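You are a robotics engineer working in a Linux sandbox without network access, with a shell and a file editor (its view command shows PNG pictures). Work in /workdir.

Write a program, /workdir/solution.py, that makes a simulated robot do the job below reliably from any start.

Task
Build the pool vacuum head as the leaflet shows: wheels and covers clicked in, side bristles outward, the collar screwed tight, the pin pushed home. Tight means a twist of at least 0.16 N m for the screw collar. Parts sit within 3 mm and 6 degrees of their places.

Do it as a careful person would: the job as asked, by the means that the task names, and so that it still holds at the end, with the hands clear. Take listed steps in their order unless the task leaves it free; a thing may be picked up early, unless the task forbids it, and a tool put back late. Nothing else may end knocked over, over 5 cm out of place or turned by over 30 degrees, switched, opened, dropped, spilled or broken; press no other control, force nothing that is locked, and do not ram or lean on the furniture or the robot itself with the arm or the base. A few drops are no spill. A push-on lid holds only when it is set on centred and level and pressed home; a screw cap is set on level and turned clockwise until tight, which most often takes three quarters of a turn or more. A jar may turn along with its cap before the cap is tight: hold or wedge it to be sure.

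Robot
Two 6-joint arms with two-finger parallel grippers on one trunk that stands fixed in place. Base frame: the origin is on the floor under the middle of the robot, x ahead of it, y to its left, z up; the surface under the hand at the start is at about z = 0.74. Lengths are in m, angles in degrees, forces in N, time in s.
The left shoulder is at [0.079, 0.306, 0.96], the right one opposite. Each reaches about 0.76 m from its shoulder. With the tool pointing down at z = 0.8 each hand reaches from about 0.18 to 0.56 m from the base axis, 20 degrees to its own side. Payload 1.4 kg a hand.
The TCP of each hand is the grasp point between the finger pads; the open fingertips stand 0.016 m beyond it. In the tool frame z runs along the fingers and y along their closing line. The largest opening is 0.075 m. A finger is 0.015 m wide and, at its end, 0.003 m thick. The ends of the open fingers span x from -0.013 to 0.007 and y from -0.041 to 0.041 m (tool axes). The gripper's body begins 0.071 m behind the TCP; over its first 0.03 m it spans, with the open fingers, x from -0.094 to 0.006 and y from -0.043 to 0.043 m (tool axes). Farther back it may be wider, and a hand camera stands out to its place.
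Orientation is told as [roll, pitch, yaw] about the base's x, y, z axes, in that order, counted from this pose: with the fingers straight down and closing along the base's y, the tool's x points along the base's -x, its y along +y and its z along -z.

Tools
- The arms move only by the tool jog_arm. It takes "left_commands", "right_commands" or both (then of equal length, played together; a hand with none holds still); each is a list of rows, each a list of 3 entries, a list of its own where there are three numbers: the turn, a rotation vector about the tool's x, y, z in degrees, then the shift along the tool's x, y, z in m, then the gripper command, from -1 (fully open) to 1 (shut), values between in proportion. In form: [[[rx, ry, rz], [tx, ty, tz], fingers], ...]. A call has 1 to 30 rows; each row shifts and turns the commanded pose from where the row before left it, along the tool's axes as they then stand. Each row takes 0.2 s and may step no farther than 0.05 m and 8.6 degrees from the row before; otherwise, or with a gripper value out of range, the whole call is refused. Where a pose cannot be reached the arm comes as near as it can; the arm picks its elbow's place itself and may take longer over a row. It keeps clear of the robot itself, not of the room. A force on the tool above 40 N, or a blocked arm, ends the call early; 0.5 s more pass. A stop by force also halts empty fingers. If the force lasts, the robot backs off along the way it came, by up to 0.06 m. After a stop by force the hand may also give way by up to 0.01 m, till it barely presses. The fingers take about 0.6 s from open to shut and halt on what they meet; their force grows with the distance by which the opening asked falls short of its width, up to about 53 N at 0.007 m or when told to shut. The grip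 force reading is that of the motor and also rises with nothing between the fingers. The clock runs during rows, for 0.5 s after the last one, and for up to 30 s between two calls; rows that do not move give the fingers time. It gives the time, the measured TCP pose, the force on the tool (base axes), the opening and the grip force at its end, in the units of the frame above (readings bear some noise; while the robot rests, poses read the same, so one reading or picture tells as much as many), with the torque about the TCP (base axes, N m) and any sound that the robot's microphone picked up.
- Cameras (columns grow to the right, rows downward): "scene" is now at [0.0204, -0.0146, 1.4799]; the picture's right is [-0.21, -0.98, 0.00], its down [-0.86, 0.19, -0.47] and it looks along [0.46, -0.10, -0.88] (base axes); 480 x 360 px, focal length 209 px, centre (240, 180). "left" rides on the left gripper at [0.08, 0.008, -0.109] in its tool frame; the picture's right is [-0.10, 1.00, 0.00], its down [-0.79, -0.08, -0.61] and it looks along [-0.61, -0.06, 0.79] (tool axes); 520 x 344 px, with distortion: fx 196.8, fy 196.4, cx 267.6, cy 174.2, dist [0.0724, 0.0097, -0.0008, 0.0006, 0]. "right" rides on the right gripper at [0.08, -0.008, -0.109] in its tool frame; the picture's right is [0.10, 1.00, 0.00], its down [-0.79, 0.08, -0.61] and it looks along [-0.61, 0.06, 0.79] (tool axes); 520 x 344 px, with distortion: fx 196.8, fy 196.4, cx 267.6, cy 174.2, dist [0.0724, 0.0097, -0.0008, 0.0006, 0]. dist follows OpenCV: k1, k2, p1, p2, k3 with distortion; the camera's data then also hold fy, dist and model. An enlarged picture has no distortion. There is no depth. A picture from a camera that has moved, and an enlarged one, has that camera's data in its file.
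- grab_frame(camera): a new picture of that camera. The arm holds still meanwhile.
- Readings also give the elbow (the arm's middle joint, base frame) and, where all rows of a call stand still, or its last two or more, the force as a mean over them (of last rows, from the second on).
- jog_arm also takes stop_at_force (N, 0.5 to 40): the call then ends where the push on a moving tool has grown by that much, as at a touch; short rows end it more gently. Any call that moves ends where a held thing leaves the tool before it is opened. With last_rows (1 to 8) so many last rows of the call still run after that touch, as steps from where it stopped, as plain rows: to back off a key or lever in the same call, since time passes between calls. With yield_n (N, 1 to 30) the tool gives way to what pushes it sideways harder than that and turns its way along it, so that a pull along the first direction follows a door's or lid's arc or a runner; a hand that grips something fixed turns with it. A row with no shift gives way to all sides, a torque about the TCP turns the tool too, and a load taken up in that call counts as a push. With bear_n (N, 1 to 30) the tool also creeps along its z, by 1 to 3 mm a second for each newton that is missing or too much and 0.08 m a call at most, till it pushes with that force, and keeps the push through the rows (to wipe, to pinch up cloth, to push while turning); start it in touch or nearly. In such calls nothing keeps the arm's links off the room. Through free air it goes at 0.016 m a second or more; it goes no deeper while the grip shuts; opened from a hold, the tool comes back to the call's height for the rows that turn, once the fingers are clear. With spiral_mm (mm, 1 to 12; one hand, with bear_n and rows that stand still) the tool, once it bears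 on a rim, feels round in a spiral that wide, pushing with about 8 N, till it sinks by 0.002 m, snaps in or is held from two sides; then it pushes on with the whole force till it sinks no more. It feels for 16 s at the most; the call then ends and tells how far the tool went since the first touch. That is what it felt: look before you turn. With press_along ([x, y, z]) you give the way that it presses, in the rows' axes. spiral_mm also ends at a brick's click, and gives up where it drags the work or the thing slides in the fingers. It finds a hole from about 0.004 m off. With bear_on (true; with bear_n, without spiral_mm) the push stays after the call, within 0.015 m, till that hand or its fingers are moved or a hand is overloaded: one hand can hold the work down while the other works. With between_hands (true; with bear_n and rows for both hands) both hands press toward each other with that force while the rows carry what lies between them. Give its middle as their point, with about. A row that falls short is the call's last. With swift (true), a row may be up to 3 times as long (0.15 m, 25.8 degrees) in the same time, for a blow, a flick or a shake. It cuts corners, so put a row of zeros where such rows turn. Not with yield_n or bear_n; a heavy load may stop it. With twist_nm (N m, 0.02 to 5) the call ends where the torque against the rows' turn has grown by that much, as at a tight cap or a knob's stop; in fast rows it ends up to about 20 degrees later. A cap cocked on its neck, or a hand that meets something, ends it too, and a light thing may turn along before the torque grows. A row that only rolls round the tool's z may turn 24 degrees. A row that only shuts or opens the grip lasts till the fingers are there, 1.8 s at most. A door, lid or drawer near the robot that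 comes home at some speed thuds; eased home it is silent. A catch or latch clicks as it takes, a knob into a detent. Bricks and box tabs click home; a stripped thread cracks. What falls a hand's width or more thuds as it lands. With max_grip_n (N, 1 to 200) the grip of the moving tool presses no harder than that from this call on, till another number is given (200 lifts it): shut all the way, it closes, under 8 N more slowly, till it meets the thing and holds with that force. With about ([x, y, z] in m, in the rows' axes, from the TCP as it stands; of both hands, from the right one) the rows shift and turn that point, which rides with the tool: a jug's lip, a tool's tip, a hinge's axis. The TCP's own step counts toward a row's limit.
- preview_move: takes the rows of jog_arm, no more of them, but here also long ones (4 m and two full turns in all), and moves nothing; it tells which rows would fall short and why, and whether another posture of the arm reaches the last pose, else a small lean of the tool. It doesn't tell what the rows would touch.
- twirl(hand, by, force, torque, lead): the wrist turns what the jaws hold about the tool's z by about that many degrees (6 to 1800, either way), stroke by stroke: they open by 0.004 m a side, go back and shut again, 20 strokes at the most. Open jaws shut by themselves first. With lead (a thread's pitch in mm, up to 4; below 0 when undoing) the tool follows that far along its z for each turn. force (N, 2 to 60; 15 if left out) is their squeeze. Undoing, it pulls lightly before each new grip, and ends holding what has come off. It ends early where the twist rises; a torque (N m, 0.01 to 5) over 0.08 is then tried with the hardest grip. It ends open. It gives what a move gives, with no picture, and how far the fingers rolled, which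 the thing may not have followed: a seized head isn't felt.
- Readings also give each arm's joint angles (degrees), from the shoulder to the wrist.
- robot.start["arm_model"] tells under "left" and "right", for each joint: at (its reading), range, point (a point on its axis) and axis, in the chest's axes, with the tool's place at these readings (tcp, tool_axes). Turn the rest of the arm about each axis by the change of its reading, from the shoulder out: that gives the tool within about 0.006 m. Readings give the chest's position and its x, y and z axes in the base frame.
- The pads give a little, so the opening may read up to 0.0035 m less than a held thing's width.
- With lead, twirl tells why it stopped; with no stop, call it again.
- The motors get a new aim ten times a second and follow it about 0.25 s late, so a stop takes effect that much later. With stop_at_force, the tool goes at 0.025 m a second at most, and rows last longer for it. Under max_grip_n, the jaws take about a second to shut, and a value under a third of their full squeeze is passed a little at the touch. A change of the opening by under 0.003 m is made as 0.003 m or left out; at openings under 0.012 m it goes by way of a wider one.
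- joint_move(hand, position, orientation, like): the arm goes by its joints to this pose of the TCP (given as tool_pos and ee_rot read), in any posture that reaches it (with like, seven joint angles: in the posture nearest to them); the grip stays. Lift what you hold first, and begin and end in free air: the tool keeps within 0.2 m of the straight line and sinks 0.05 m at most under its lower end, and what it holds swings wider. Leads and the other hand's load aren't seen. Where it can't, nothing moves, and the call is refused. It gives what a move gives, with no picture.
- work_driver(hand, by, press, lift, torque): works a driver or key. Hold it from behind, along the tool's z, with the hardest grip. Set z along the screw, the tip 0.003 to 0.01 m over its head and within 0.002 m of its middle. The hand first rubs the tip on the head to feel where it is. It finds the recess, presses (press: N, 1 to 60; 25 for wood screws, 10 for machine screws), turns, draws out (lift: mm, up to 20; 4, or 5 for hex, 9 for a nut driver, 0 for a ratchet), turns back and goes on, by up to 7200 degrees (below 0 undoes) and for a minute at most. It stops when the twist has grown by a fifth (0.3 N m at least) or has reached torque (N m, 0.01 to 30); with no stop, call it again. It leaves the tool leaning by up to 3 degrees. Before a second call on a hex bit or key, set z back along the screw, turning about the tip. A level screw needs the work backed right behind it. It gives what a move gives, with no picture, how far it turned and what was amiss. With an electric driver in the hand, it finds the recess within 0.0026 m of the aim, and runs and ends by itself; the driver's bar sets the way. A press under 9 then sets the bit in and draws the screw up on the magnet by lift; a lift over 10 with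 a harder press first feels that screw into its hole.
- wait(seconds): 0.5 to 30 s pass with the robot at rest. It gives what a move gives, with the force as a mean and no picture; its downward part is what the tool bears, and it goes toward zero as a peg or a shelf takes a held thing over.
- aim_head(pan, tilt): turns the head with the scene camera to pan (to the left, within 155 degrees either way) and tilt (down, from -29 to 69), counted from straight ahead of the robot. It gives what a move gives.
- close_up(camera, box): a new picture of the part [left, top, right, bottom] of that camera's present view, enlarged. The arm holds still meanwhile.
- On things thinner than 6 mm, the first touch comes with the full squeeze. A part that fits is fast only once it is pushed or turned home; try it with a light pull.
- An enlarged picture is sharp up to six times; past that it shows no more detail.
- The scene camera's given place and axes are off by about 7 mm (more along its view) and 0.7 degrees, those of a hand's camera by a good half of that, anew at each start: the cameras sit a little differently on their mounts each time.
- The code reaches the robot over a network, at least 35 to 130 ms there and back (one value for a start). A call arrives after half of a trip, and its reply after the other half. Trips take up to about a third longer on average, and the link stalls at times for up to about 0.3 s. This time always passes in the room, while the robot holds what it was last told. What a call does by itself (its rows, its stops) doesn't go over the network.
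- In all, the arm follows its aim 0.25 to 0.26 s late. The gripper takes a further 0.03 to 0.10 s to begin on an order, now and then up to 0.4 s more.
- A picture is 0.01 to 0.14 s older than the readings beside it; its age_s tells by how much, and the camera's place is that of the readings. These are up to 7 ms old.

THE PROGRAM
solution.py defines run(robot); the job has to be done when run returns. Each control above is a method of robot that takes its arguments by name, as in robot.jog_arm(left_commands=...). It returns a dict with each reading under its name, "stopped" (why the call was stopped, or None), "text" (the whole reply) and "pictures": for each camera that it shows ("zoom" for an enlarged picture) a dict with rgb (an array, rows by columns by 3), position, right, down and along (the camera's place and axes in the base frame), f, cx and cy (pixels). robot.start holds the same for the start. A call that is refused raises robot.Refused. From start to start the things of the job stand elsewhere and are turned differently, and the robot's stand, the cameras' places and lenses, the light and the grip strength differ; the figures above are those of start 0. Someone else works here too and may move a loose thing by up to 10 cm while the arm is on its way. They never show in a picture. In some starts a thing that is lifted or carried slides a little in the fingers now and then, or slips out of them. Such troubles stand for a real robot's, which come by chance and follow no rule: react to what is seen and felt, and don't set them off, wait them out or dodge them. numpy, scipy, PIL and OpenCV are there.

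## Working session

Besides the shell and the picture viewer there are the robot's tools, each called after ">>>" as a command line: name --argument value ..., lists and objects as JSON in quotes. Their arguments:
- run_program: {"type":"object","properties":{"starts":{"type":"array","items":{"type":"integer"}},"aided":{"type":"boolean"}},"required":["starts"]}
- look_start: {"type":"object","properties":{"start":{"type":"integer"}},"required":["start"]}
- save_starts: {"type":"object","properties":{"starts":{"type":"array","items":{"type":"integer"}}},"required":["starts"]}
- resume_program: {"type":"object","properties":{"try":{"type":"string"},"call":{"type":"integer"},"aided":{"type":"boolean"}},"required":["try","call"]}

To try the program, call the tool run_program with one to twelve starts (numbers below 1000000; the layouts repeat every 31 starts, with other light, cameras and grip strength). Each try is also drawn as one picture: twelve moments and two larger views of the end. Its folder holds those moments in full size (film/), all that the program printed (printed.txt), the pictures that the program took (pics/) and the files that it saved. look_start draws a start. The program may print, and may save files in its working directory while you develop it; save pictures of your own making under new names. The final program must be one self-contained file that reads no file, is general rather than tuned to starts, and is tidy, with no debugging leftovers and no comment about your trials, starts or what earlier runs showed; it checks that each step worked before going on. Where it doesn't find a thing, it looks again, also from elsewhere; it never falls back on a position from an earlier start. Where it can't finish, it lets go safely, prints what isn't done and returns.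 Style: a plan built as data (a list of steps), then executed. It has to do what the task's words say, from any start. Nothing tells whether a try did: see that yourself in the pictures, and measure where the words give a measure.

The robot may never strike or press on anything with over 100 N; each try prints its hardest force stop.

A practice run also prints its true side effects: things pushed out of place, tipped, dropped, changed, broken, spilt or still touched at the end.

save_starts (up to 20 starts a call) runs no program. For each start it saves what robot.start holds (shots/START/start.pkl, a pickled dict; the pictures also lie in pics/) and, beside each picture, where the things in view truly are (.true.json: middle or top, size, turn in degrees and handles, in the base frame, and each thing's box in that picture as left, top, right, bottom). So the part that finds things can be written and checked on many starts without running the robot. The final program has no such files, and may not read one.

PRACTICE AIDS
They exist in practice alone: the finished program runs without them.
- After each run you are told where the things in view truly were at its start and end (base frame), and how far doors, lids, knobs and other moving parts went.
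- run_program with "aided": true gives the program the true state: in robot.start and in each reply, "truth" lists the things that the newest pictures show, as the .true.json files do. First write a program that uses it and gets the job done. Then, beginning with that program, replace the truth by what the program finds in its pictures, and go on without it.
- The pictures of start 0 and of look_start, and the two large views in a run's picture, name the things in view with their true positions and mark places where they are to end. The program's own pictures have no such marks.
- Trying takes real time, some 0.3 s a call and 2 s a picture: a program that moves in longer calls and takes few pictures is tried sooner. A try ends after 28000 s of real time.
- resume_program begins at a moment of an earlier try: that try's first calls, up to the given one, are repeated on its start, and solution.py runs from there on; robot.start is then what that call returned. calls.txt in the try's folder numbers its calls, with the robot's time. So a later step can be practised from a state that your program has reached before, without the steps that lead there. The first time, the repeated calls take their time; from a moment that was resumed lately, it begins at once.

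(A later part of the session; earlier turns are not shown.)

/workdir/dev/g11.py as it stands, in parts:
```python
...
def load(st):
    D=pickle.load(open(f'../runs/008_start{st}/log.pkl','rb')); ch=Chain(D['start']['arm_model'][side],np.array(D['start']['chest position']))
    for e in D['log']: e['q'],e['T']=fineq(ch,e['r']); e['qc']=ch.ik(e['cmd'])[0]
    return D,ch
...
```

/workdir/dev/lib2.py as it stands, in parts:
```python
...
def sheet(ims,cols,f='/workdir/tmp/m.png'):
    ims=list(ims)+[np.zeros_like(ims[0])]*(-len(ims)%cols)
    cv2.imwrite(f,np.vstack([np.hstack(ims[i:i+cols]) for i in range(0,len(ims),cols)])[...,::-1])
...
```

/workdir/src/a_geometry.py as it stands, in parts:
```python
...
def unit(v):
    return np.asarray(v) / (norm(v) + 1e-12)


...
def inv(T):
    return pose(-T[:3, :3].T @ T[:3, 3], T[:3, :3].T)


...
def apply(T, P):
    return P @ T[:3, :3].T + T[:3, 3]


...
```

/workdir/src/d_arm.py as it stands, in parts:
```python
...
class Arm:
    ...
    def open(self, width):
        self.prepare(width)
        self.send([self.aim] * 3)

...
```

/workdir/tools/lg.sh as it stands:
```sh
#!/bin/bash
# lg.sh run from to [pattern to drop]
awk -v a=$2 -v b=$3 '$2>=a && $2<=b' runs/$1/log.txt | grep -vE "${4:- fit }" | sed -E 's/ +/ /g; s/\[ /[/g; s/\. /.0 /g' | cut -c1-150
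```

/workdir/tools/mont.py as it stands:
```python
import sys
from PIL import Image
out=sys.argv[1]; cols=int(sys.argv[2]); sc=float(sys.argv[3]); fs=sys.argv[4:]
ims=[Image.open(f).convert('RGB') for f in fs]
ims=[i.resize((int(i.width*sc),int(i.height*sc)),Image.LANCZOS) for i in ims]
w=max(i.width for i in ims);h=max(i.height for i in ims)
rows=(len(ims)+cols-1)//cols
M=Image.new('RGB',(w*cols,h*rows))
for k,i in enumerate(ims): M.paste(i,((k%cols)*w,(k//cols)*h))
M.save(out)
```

View /workdir/tmp/m.png

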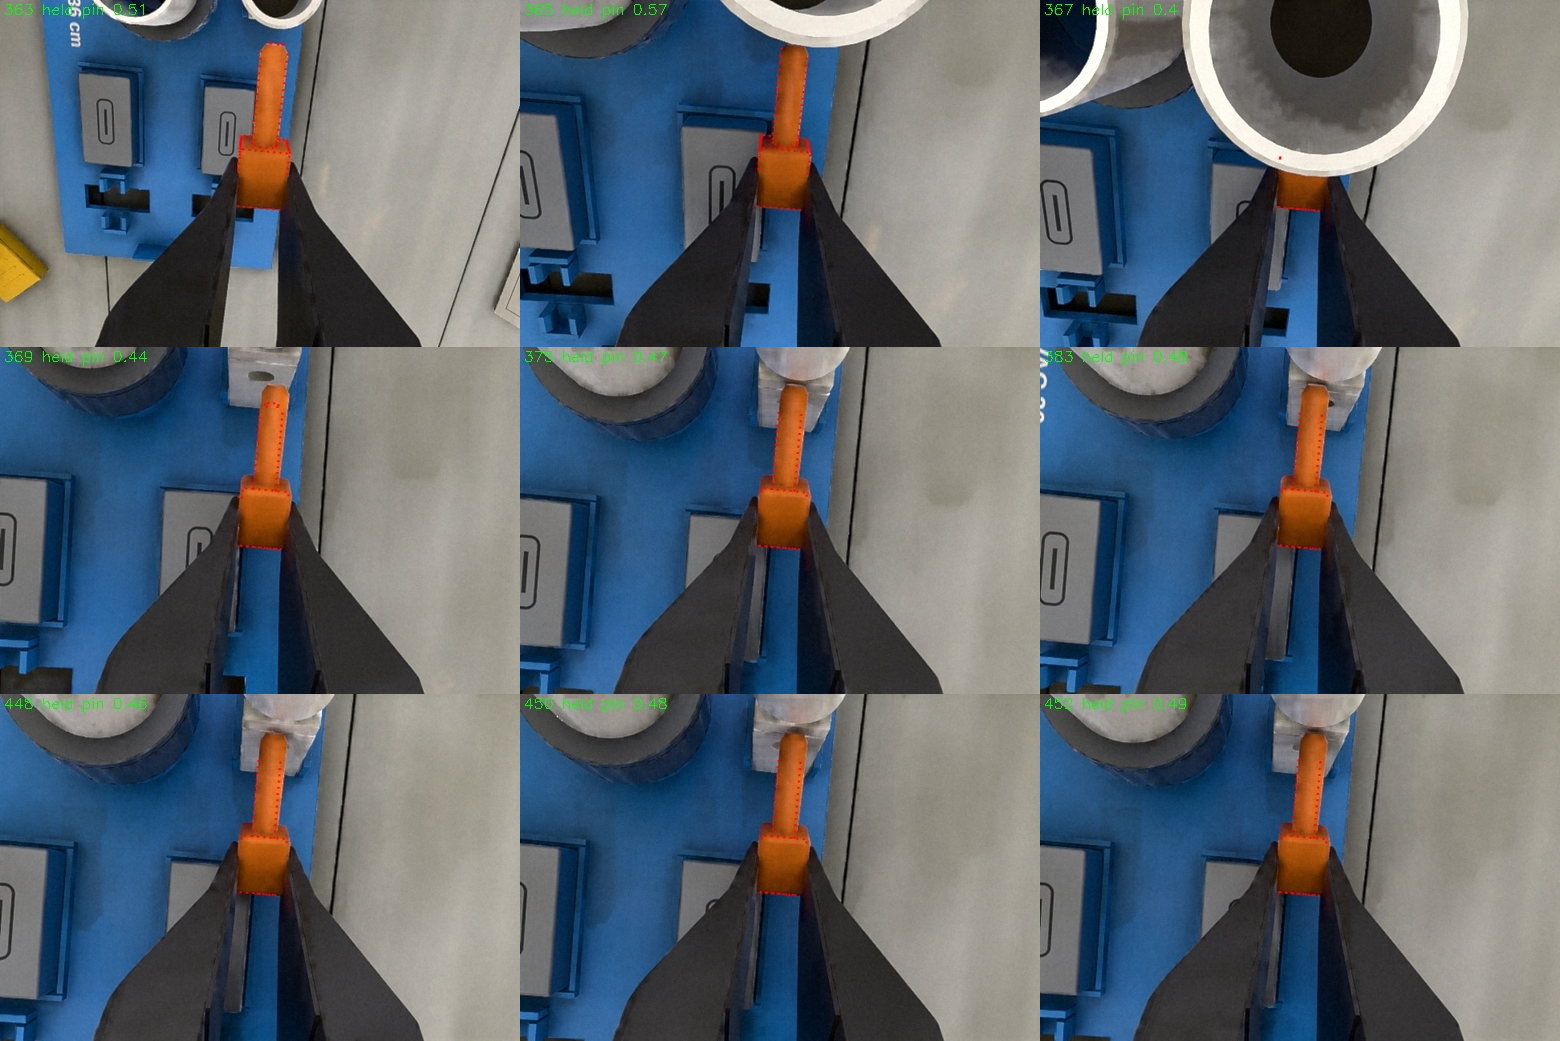

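```bash
cd /workdir; pick(){ awk -v a=$2 -v b=$3 '$2>=a && $2<=b' runs/017_start$1/log.txt | grep -E "fit [0-9]+ (held|seated)" | awk -v r=017_start$1 '{printf "runs/%s/ov/%03d_%s_%s.jpg\n",r,$4,$5,$6}' | sed -n "$4"; }; python tools/mont.py tmp/m.png 3 1 $(pick 33 1091 1230 '3p;4p;6p;10p;11p;$p') $(pick 44 1242 1580 '3p;5p;9p') $(pick 35 1544 1900 '3p;5p;9p'); tools/lg.sh 017_start33 1091 1230 "fit [0-9]+ " | cut -c1-110 | awk '{$1="";print}'
```

```text
 1091 held 0.50 [-1.3 -0.2 1.2 0.0 -1.1 0.2] w 15.1
 1091 place True [398.4 -106.4 802.4] q [12.2 31.9 119.5 19.1 59.9 106.2]
 1095 standing 38.2 [1.5 110.0 ] [-0.5 -0.4 -0.3]
 1099 standing 36.6 [4.3 -2.1] [-0.4 0.8 -1.1]
 1102 trim 2 [0.4 0.4 0.0 -0.1 0.0 -0.0 ]
 1105 standing 28.2 [-1.3 0.5] [-0.2 0.4 0.3]
 1105 GATE 30 aim [0.0 0.] BLOCKED farther -0.8
 1107 trim 1 [-1.2 -0.4 0.0 0.2 0.0 0.0 ]
 1109 standing 28.1 [-1.2 -0.2] [-0.4 0.5 0.5]
 1109 GATE 30 aim [0.2 0.0 ] BLOCKED farther -1.7
 1119 trim 7 [2.3 -0.2 0.0 0.4 0.0 0.4]
 1122 standing 24.4 [-1.4 0.4] [-0.5 -0.5 1.1]
 1122 GATE 30 aim [0.4 0.4] passed
 1127 trim 3 [0.7 -0.1 0.0 -0.2 0.0 0.5]
 1129 standing 21.5 [-0.3 0.8] [-0.7 -0.3 0.5]
 1129 GATE 23.6 aim [0.4 0.4] BLOCKED farther -2.6
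 1136 trim 5 [-0.0 -0.3 0.0 -0.0 0.0 0.3]
 1139 standing 21.7 [-0.5 0.3] [-0.7 -0.3 0.7]
 1139 GATE 23.6 aim [1.0 0.8] BLOCKED farther -3.5
 1154 trim 11 [-0.8 -0.1 0.0 -0.5 0.0 0.3]
 1156 standing 19.2 [0.1 -1.1] [-0.2 -0.7 0.6]
 1156 GATE 23.6 aim [1.6 -1.2] passed
 1158 standing 8.9 [0.1 -1.4] [-0.4 -0.4 0.5]
 1164 SEATED pin 0.59 0.63 [-0.0 -9.6 0.0 -0.3 0.7 -0.1] [-0.1 -9.2 3.9]
 1164 STATE 20
 1164 STEP 21 push the pin home real 2723 cpu 92
 1164 SEATED pin 0.61 0.63 [-0.0 -9.6 0.0 -0.2 0.6 0.1] [-0.1 -9.5 3.2]
 1179 trim 0 [0.0 -0.6 0.0 -0.8 0.6 -0.3]
 1203 trim 11 [0.0 8.1 0.0 1.8 -0.5 1.5]
 1203 squeeze at [3.5 1.6 8.3 -1.4 -0.9 1.2] [-3.2 -2.5 5.8]
 1209 squeeze 6 w 54.2 8.4
 1211 squeeze 12 w 54.2 8.1
 1212 squeeze 20 w 54.0 16.4
 1214 squeeze 30 w 53.6 28.9
 1215 squeeze 50 w 53.3 46.5
 1219 SEATED pin 0.33 0.55 [0.2 -0.4 -2.0 2.1 1.9 1.6] [0.2 -0.4 -2.0 ]
 1219 STATE 21
 1219 STEP 22 take the hands clear real 2873 cpu 94
```

View /workdir/tmp/m.png

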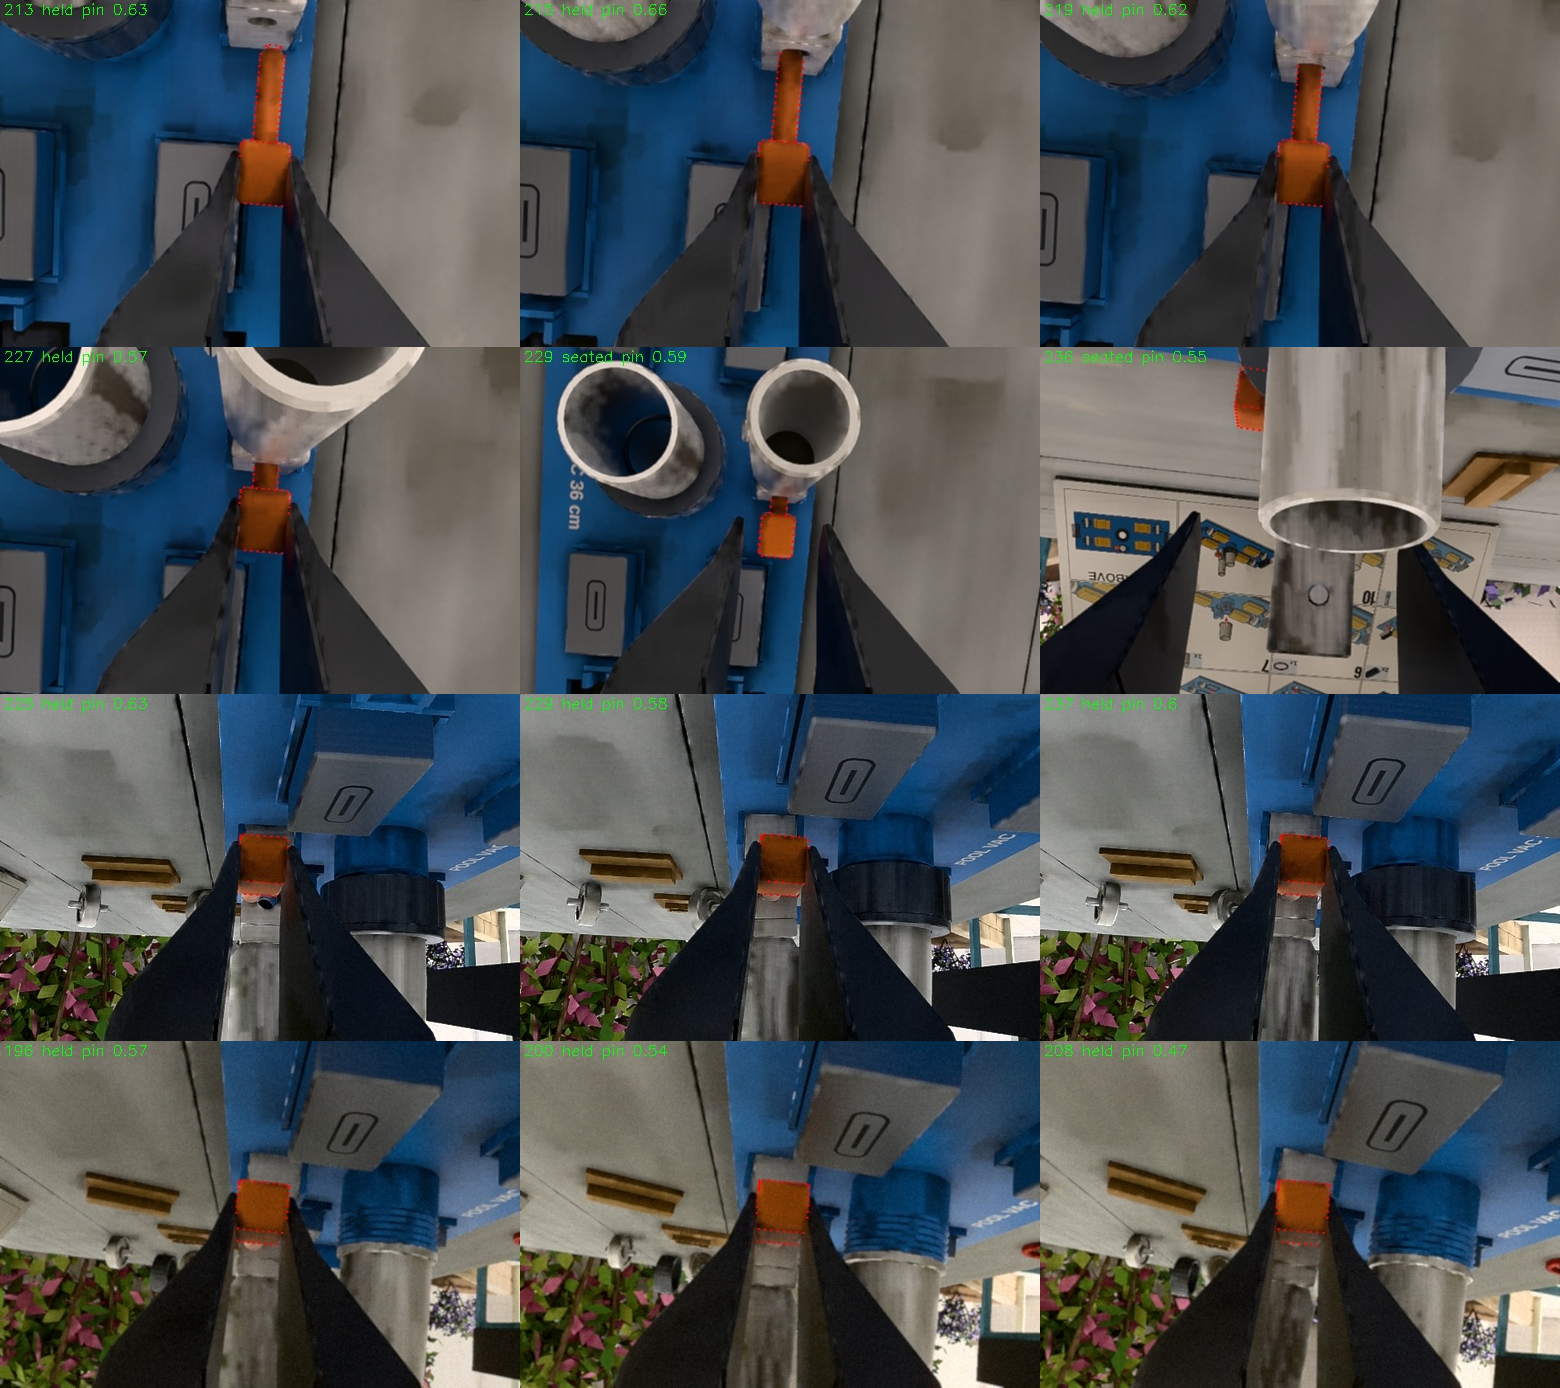

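```bash
cd /workdir/dev; cat > m2.py <<'E'
from lib2 import *
c=[]
for f in glob.glob('../runs/017_start*/data.pkl'):
    D=pickle.load(open(f,'rb'))
    for d in D['fits']:
        if d['stage']=='inspect': continue
        P=apply(d['deck'],np.array([.054,0,.02])); C=apply(inv(d['cam']),P)
        if C[2]<.03: continue
        u=C[:2]/C[2]*d['f']+d['c']; ray=apply(inv(d['deck']),d['cam'][:3,3])-[.054,0,.02]
        if 60<u[0]<460 and 70<u[1]<280 and d['name'] not in('fork','pin'): c.append((d['f']/C[2]*np.hypot(*unit(ray)[:2])*(abs(unit(ray)[1])+.3),f,d,u,d['f']/C[2]))
c.sort(key=lambda x:-x[0]); ims=[]; seen=set()
for s,f,d,u,sc in c:
    k=(f,d['name'])
    if k in seen: continue
    seen.add(k); im=cv2.imdecode(d['jpg'],1); z=9000/sc
    im=cv2.warpAffine(im,np.float32([[z,0,250-z*u[0]],[0,z,250-z*u[1]]]),(500,500),flags=cv2.INTER_CUBIC)
    im=np.clip((im/255.)**.7*255*1.1,0,255).astype(np.uint8); ims.append(im)
    if len(ims)==6: break
sheet(ims,3)
E
python m2.py
```

```text
(no output)
```

View /workdir/tmp/m.png

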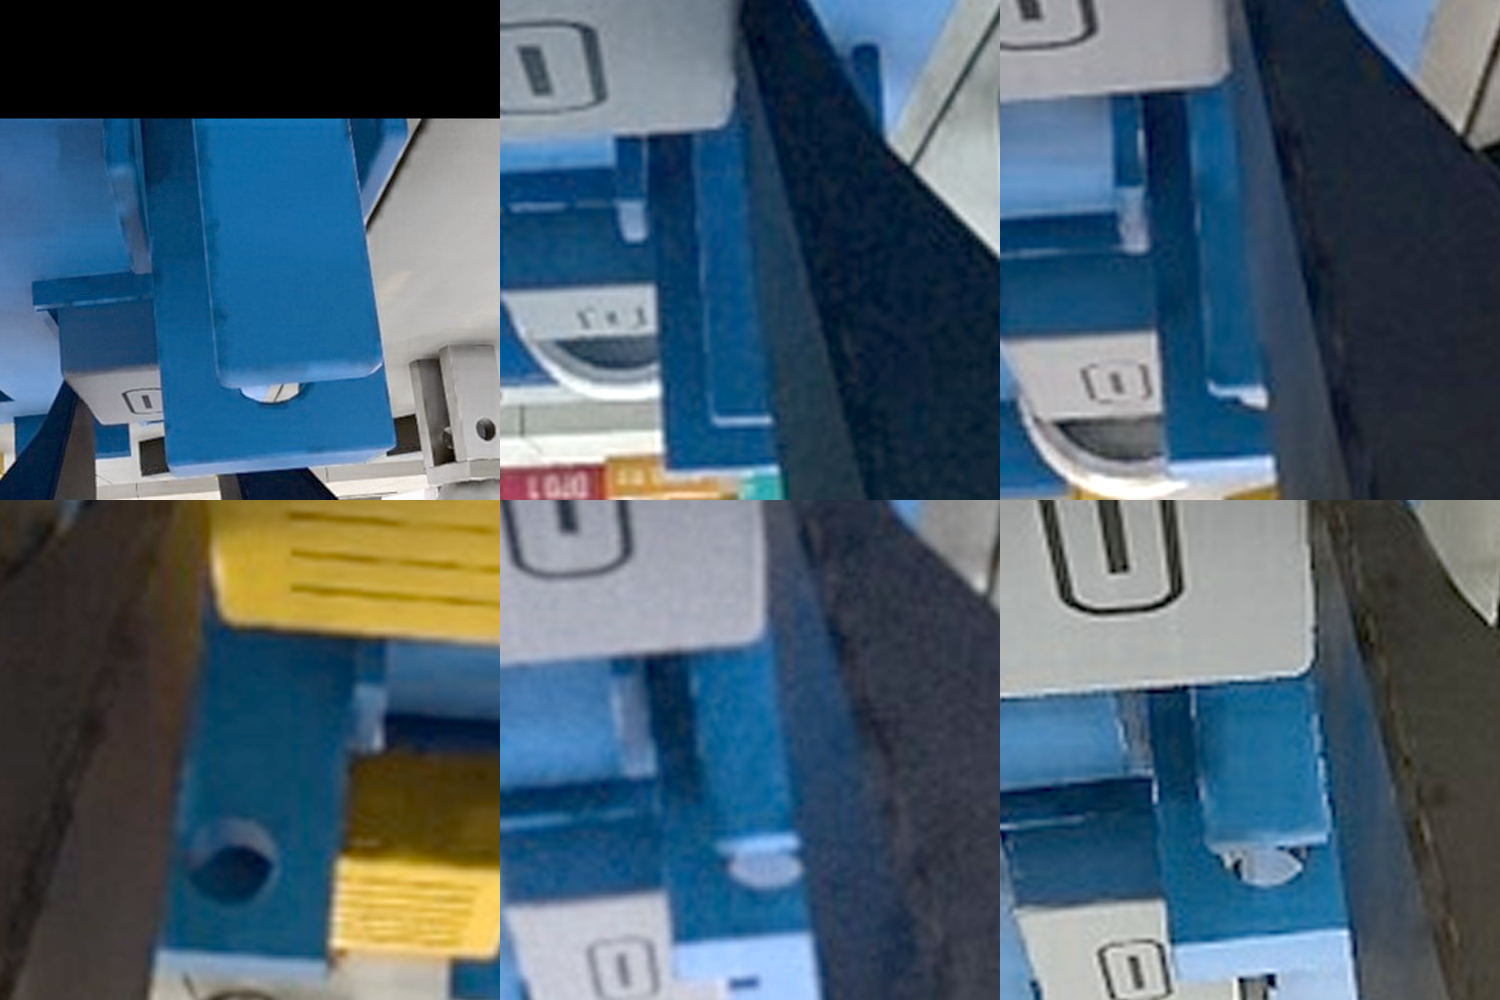

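```bash
cd /workdir; f(){ tools/lg.sh 017_start$1 $2 $3 "fit [0-9]+ |trim|standing|KEYS|GATE|STATE" | cut -c1-140 | awk '{$1="";print}'; echo; }; f 49 662 790; f 49 1135 1206;  f 49 1570 1680; f 35 519 556; f 35 672 760; f 40 1141 1215; f 38 411 475
```

```text
 662 SEATED weight 0.69 0.76 [-0.2 0.4 -0.7 -0.3 0.1 0.1] [-0.2 1.7 0.6]
 662 STEP 9 fit the cover no.0 1 real 1192 cpu 82
 662 choose [4.8 13.8 4.8 6.8] True
 678 take cover right 4.8 at [444.1 -237.0 746.3] w 0.0368 q [3.8 47.7 89.7 45.1 88.5 54.7]
 685 grip 36.0 36.8 35.6
 687 held 0.68 [0.1 0.1 0.1 0.4 -0.6 0.2] w 36.0
 687 place False [240.1 -75.3 761.6] q [55.2 31.9 118.0 32.2 88.1 -38.5]
 705 choose [4.8 13.8 6.8 0.8] True
 730 TROUBLE Halted('left hand out of reach, approached as far as the arm can')
 734 choose [7.5 inf inf 0.8] False
 742 take cover left 0.8 at [238.5 -79.9 746.3] w 0.0368 q [67.7 54.0 74.6 49.6 89.4 -28.1]
 749 grip 36.0 36.8 35.4
 751 held 0.71 [-0.2 0.1 0.3 -0.2 0.3 0.4] w 36.0
 751 place True [343.7 114.5 782.6] q [39.7 33.4 108.5 37.3 89.7 -57.5]
 782 press 10 [-1.1 -0.9 13.6]
 782 HEARD snap
 783 press 20 [-1.0 -0.1 22.9]
 788 STEP 10 fit the cover no.0 2 real 1473 cpu 89
 788 choose [4.8 14.3 6.8] True

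 1135 STEP 13 fit the brush no.0 1 real 2235 cpu 107
 1135 choose [4.8 4.8] True
 1142 take brush right 4.8 at [323.2 -426.7 752.6] w 0.057 q [-18.1 32.2 116.9 33.9 90.6 -48.6]
 1149 grip 56.599999999999994 57.0 47.4
 1151 held 0.49 [-0.0 -0.0 -0.3 0.2 0.3 0.1] w 56.6
 1151 place False [240.0 -135.4 766.9] q [47.5 23.2 131.5 26.6 87.2 -46.1]
 1163 held 0.50 [0.6 0.1 2.4 0.1 4.8 -0.3] w 56.6
 1170 choose [4.8 1.0 ] True
 1196 take brush left 1.0 at [239.3 -139.6 751.1] w 0.057 q [69.0 56.0 68.3 43.9 86.2 -26.5]
 1203 grip 56.599999999999994 57.0 48.1
 1205 held 0.39 [-0.1 0.1 -0.1 0.2 -0.1 0.1] w 56.6
 1205 place True [380.3 206.6 783.0 ] q [19.3 26.7 118.6 29.9 80.5 -77.9]

 1570 held 0.43 [-0.1 0.0 -0.9 0.3 -2.2 0.2] w 56.6
 1570 TROUBLE Trouble('the brush does not go in')
 1573 place False [240.1 160.6 764.7] q [46.9 20.4 136.6 23.7 89.6 -50.2]
 1582 held 0.46 [0.4 -0.1 0.5 0.1 2.4 0.1] w 56.6
 1590 choose [4.8 0.8] True
 1599 take brush left 1.8 at [237.5 168.5 752.6] w 0.057 q [46.7 17.4 139.9 21.5 89.9 -51.1]
 1602 TROUBLE Halted('left hand out of reach, approached as far as the arm can')
 1606 choose [inf 1.4] False
 1624 take brush left 1.4 at [237.0 167.6 753.1] w 0.057 q [19.5 9.5 156.7 9.6 79.7 101.8]
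 1630 TROUBLE Halted('left hand out of reach, approached as far as the arm can')
 1644 STEP 14 fit the brush no.0 2 real 3255 cpu 128
 1644 choose [inf 1.5] False
 1657 take brush left 1.3 at [237.4 168.1 753.2] w 0.057 q [19.1 9.7 156.6 9.8 79.4 101.6]
 1662 TROUBLE Halted('left hand out of reach, approached as far as the arm can')
 1666 choose [inf 1.4] False
 1675 take brush left 1.4 at [237.2 167.9 753.2] w 0.057 q [19.4 9.7 156.4 10.1 79.7 101.9]
 1678 TROUBLE Halted('left hand out of reach, approached as far as the arm can')

 519 SEATED weight 0.66 0.73 [-0.3 0.4 -0.5 -0.8 -0.4 -0.0 ] [-0.4 1.6 1.3]
 519 STEP 15 fit the ring real 871 cpu 60
 519 choose [2.8] False
 529 take ring left 2.8 at [597.2 92.1 757.6] w 0.043000000000000003 q [19.9 60.7 63.2 23.8 85.0 -9.7]
 544 grip 41.7 43.0 12.5
 546 held 0.49 [0.3 0.1 -0.9 0.2 0.4 -0.1] w 41.7
 546 TROUBLE Trouble('there is no place within reach for it')
 550 TROUBLE Trouble('there is no place within reach for it')
 552 TROUBLE Trouble('there is no place within reach for it')
 555 STEP 16 fit the swivel real 937 cpu 63
 555 place False [289.4 70.8 781.7] q [35.3 23.6 125.3 25.2 59.4 -85.5]

 672 SEATED swivel 0.59 0.58 [-0.0 -0.3 -1.6 0.6 0.1 0.0 ] [0.7 -0.6 -1.9]
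 672 STEP 17 fit the collar real 1194 cpu 69
 672 choose [5.3] True
 704 take collar right 4.1 at [618.4 -279.8 752.6] w 0.055 q [-5.2 70.9 43.5 58.5 78.3 111.1]
 729 grip 53.6 55.0 27.8
 731 held 0.51 [1.1 -0.2 1.7 -0.2 0.3 -0.0 ] w 53.6
 731 place True [441.5 -42.8 813.2] q [25.6 47.3 78.3 48.6 76.3 85.1]
 741 STOPPED stopped in row 16 (right hand): the held thing left the tool; the commanded pose is now the measured one | time: 740.6 left
 741 TROUBLE Halted('stopped in row 16 (right hand): the held thing left the tool; the commanded pose is now the measured one')

 1141 SEATED brush 0.69 0.70 [-0.3 0.1 1.3 -0.1 0.7 -0.0 ] [-1.0 0.1 2.3]
 1141 STEP 14 fit the brush no.0 2 real 2324 cpu 101
 1141 choose [3.8] False
 1158 TROUBLE Trouble('the brush is out of reach')
 1162 choose [7.8] True
 1166 take brush right 7.8 at [620.4 -261.6 753.2] w 0.057 q [1.8 65.1 55.9 31.2 78.5 -16.9]
 1172 grip 56.7 57.0 49.5
 1174 held 0.50 [0.5 0.0 -0.9 -0.1 0.0 0.3] w 56.7
 1174 place False [444.0 -307.0 765.3] q [-8.0 45.4 92.9 47.4 58.6 -99.3]
 1185 held 0.56 [0.8 0.1 -0.7 0.9 -8.8 0.6] w 56.7
 1192 choose [0.8] True
 1203 take brush right 1.9 at [443.6 -296.5 753.1] w 0.057 q [-10.8 47.3 91.4 45.2 77.4 77.5]
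 1210 grip 56.5 57.0 48.9
 1212 held 0.57 [-0.0 -0.1 -0.2 0.2 0.1 0.0 ] w 56.5
 1212 place True [364.1 -134.0 781.6] q [15.5 30.8 117.4 30.4 78.2 106.8]

 411 SEATED weight 0.60 0.69 [-0.1 -0.3 -1.4 0.1 -1.0 0.3] [-0.2 -1.9 -3.5]
 411 STEP 6 fit the weight no.0 2 real 744 cpu 56
 411 choose [2.2 2.0 inf] False
 422 TROUBLE Lost('the weight is not where it was')
 432 choose [2.2 2.0 inf] False
 462 take weight left 2.0 at [527.4 384.5 749.6] w 0.0296 q [-16.0 48.9 87.0 31.6 64.3 -59.3]
 471 grip 29.4 29.6 50.0
 473 held 0.67 [-0.8 -0.1 0.2 0.4 1.3 -0.2] w 29.4
 473 place True [455.1 -75.2 779.9] q [39.0 60.0 61.8 39.4 66.6 -46.2]
```

```bash
cd /workdir; ls; wc -l src/*.py dev/*.py tools/*; cat tools/build.py
```

```text
dev
pics
runs
shots
solution.py
src
start0
tmp
tools
   186 src/a_geometry.py
   276 src/b_models.py
   305 src/c_vision.py
   334 src/d_arm.py
   189 src/e_bench.py
   220 src/f_plan.py
   424 src/g_job.py
   158 src/h_steps.py
   109 dev/base.py
    20 dev/draw.py
    38 dev/f1.py
    23 dev/g1.py
    17 dev/g10.py
    22 dev/g11.py
    18 dev/g12.py
    29 dev/g13.py
    14 dev/g14.py
     8 dev/g15.py
    15 dev/g2.py
    16 dev/g3.py
    24 dev/g4.py
    20 dev/g5.py
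    23 dev/g6.py
    30 dev/g7.py
    16 dev/g8.py
    18 dev/g9.py
    36 dev/geofit.py
    34 dev/geofit2.py
    27 dev/h1.py
    25 dev/h10.py
    20 dev/h11.py
     7 dev/h12.py
    23 dev/h13.py
    11 dev/h2.py
    14 dev/h3.py
     9 dev/h4.py
     5 dev/h5.py
     7 dev/h6.py
    27 dev/h7.py
    20 dev/h8.py
    16 dev/h9.py
    73 dev/hooks.py
    35 dev/i1.py
    16 dev/i2.py
    20 dev/i3.py
    38 dev/i4.py
     7 dev/i5.py
     9 dev/i6.py
    26 dev/j1.py
    18 dev/j2.py
    10 dev/j3.py
    12 dev/j4.py
     7 dev/j5.py
    26 dev/j6.py
    21 dev/k1.py
    22 dev/k10.py
    16 dev/k2.py
    16 dev/k3.py
    29 dev/k4.py
    12 dev/k5.py
    14 dev/k6.py
    10 dev/k7.py
    17 dev/k8.py
    17 dev/k9.py
    11 dev/l1.py
    17 dev/l2.py
    18 dev/l3.py
    17 dev/l4.py
    12 dev/lib.py
    27 dev/lib2.py
    17 dev/m1.py
    19 dev/m2.py
    13 dev/main1.py
     2 dev/main2.py
    73 dev/mock.py
     6 dev/mv.py
    41 dev/parts.py
    22 dev/probe1.py
    37 dev/shapes.py
     6 dev/v1.py
     9 dev/v2.py
    12 dev/v3.py
     9 dev/v4.py
   165 dev/vis.py
    28 dev/x1.py
     4 dev/x17.py
    18 dev/x2.py
    49 dev/x3.py
    45 dev/x4.py
    35 dev/x5.py
     5 dev/x6.py
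    29 dev/x_nudge.py
     9 dev/x_scene.py
    11 tools/build.py
     3 tools/lg.sh
    10 tools/mont.py
     3 tools/ov.sh
  4086 total
"""build.py [main file] [state.pkl]: development build; build.py final: the clean one."""
import sys,glob,os,base64,re
os.chdir('/workdir')
src=''.join(open(f).read() for f in sorted(glob.glob('src/*.py')))
if sys.argv[1]=='final':
    src=''.join(l for l in src.splitlines(True) if not l.rstrip().endswith('# DEV'))
else:
    src+=open('dev/hooks.py').read()
    if len(sys.argv)>2: src+='STATE = pickle.loads(__import__("base64").b64decode(%r))\n'%base64.b64encode(open(sys.argv[2],'rb').read())
    src+=open(sys.argv[1]).read()
open('solution.py','w').write(src); compile(src,'solution.py','exec'); print(len(src.splitlines()),'lines')
```

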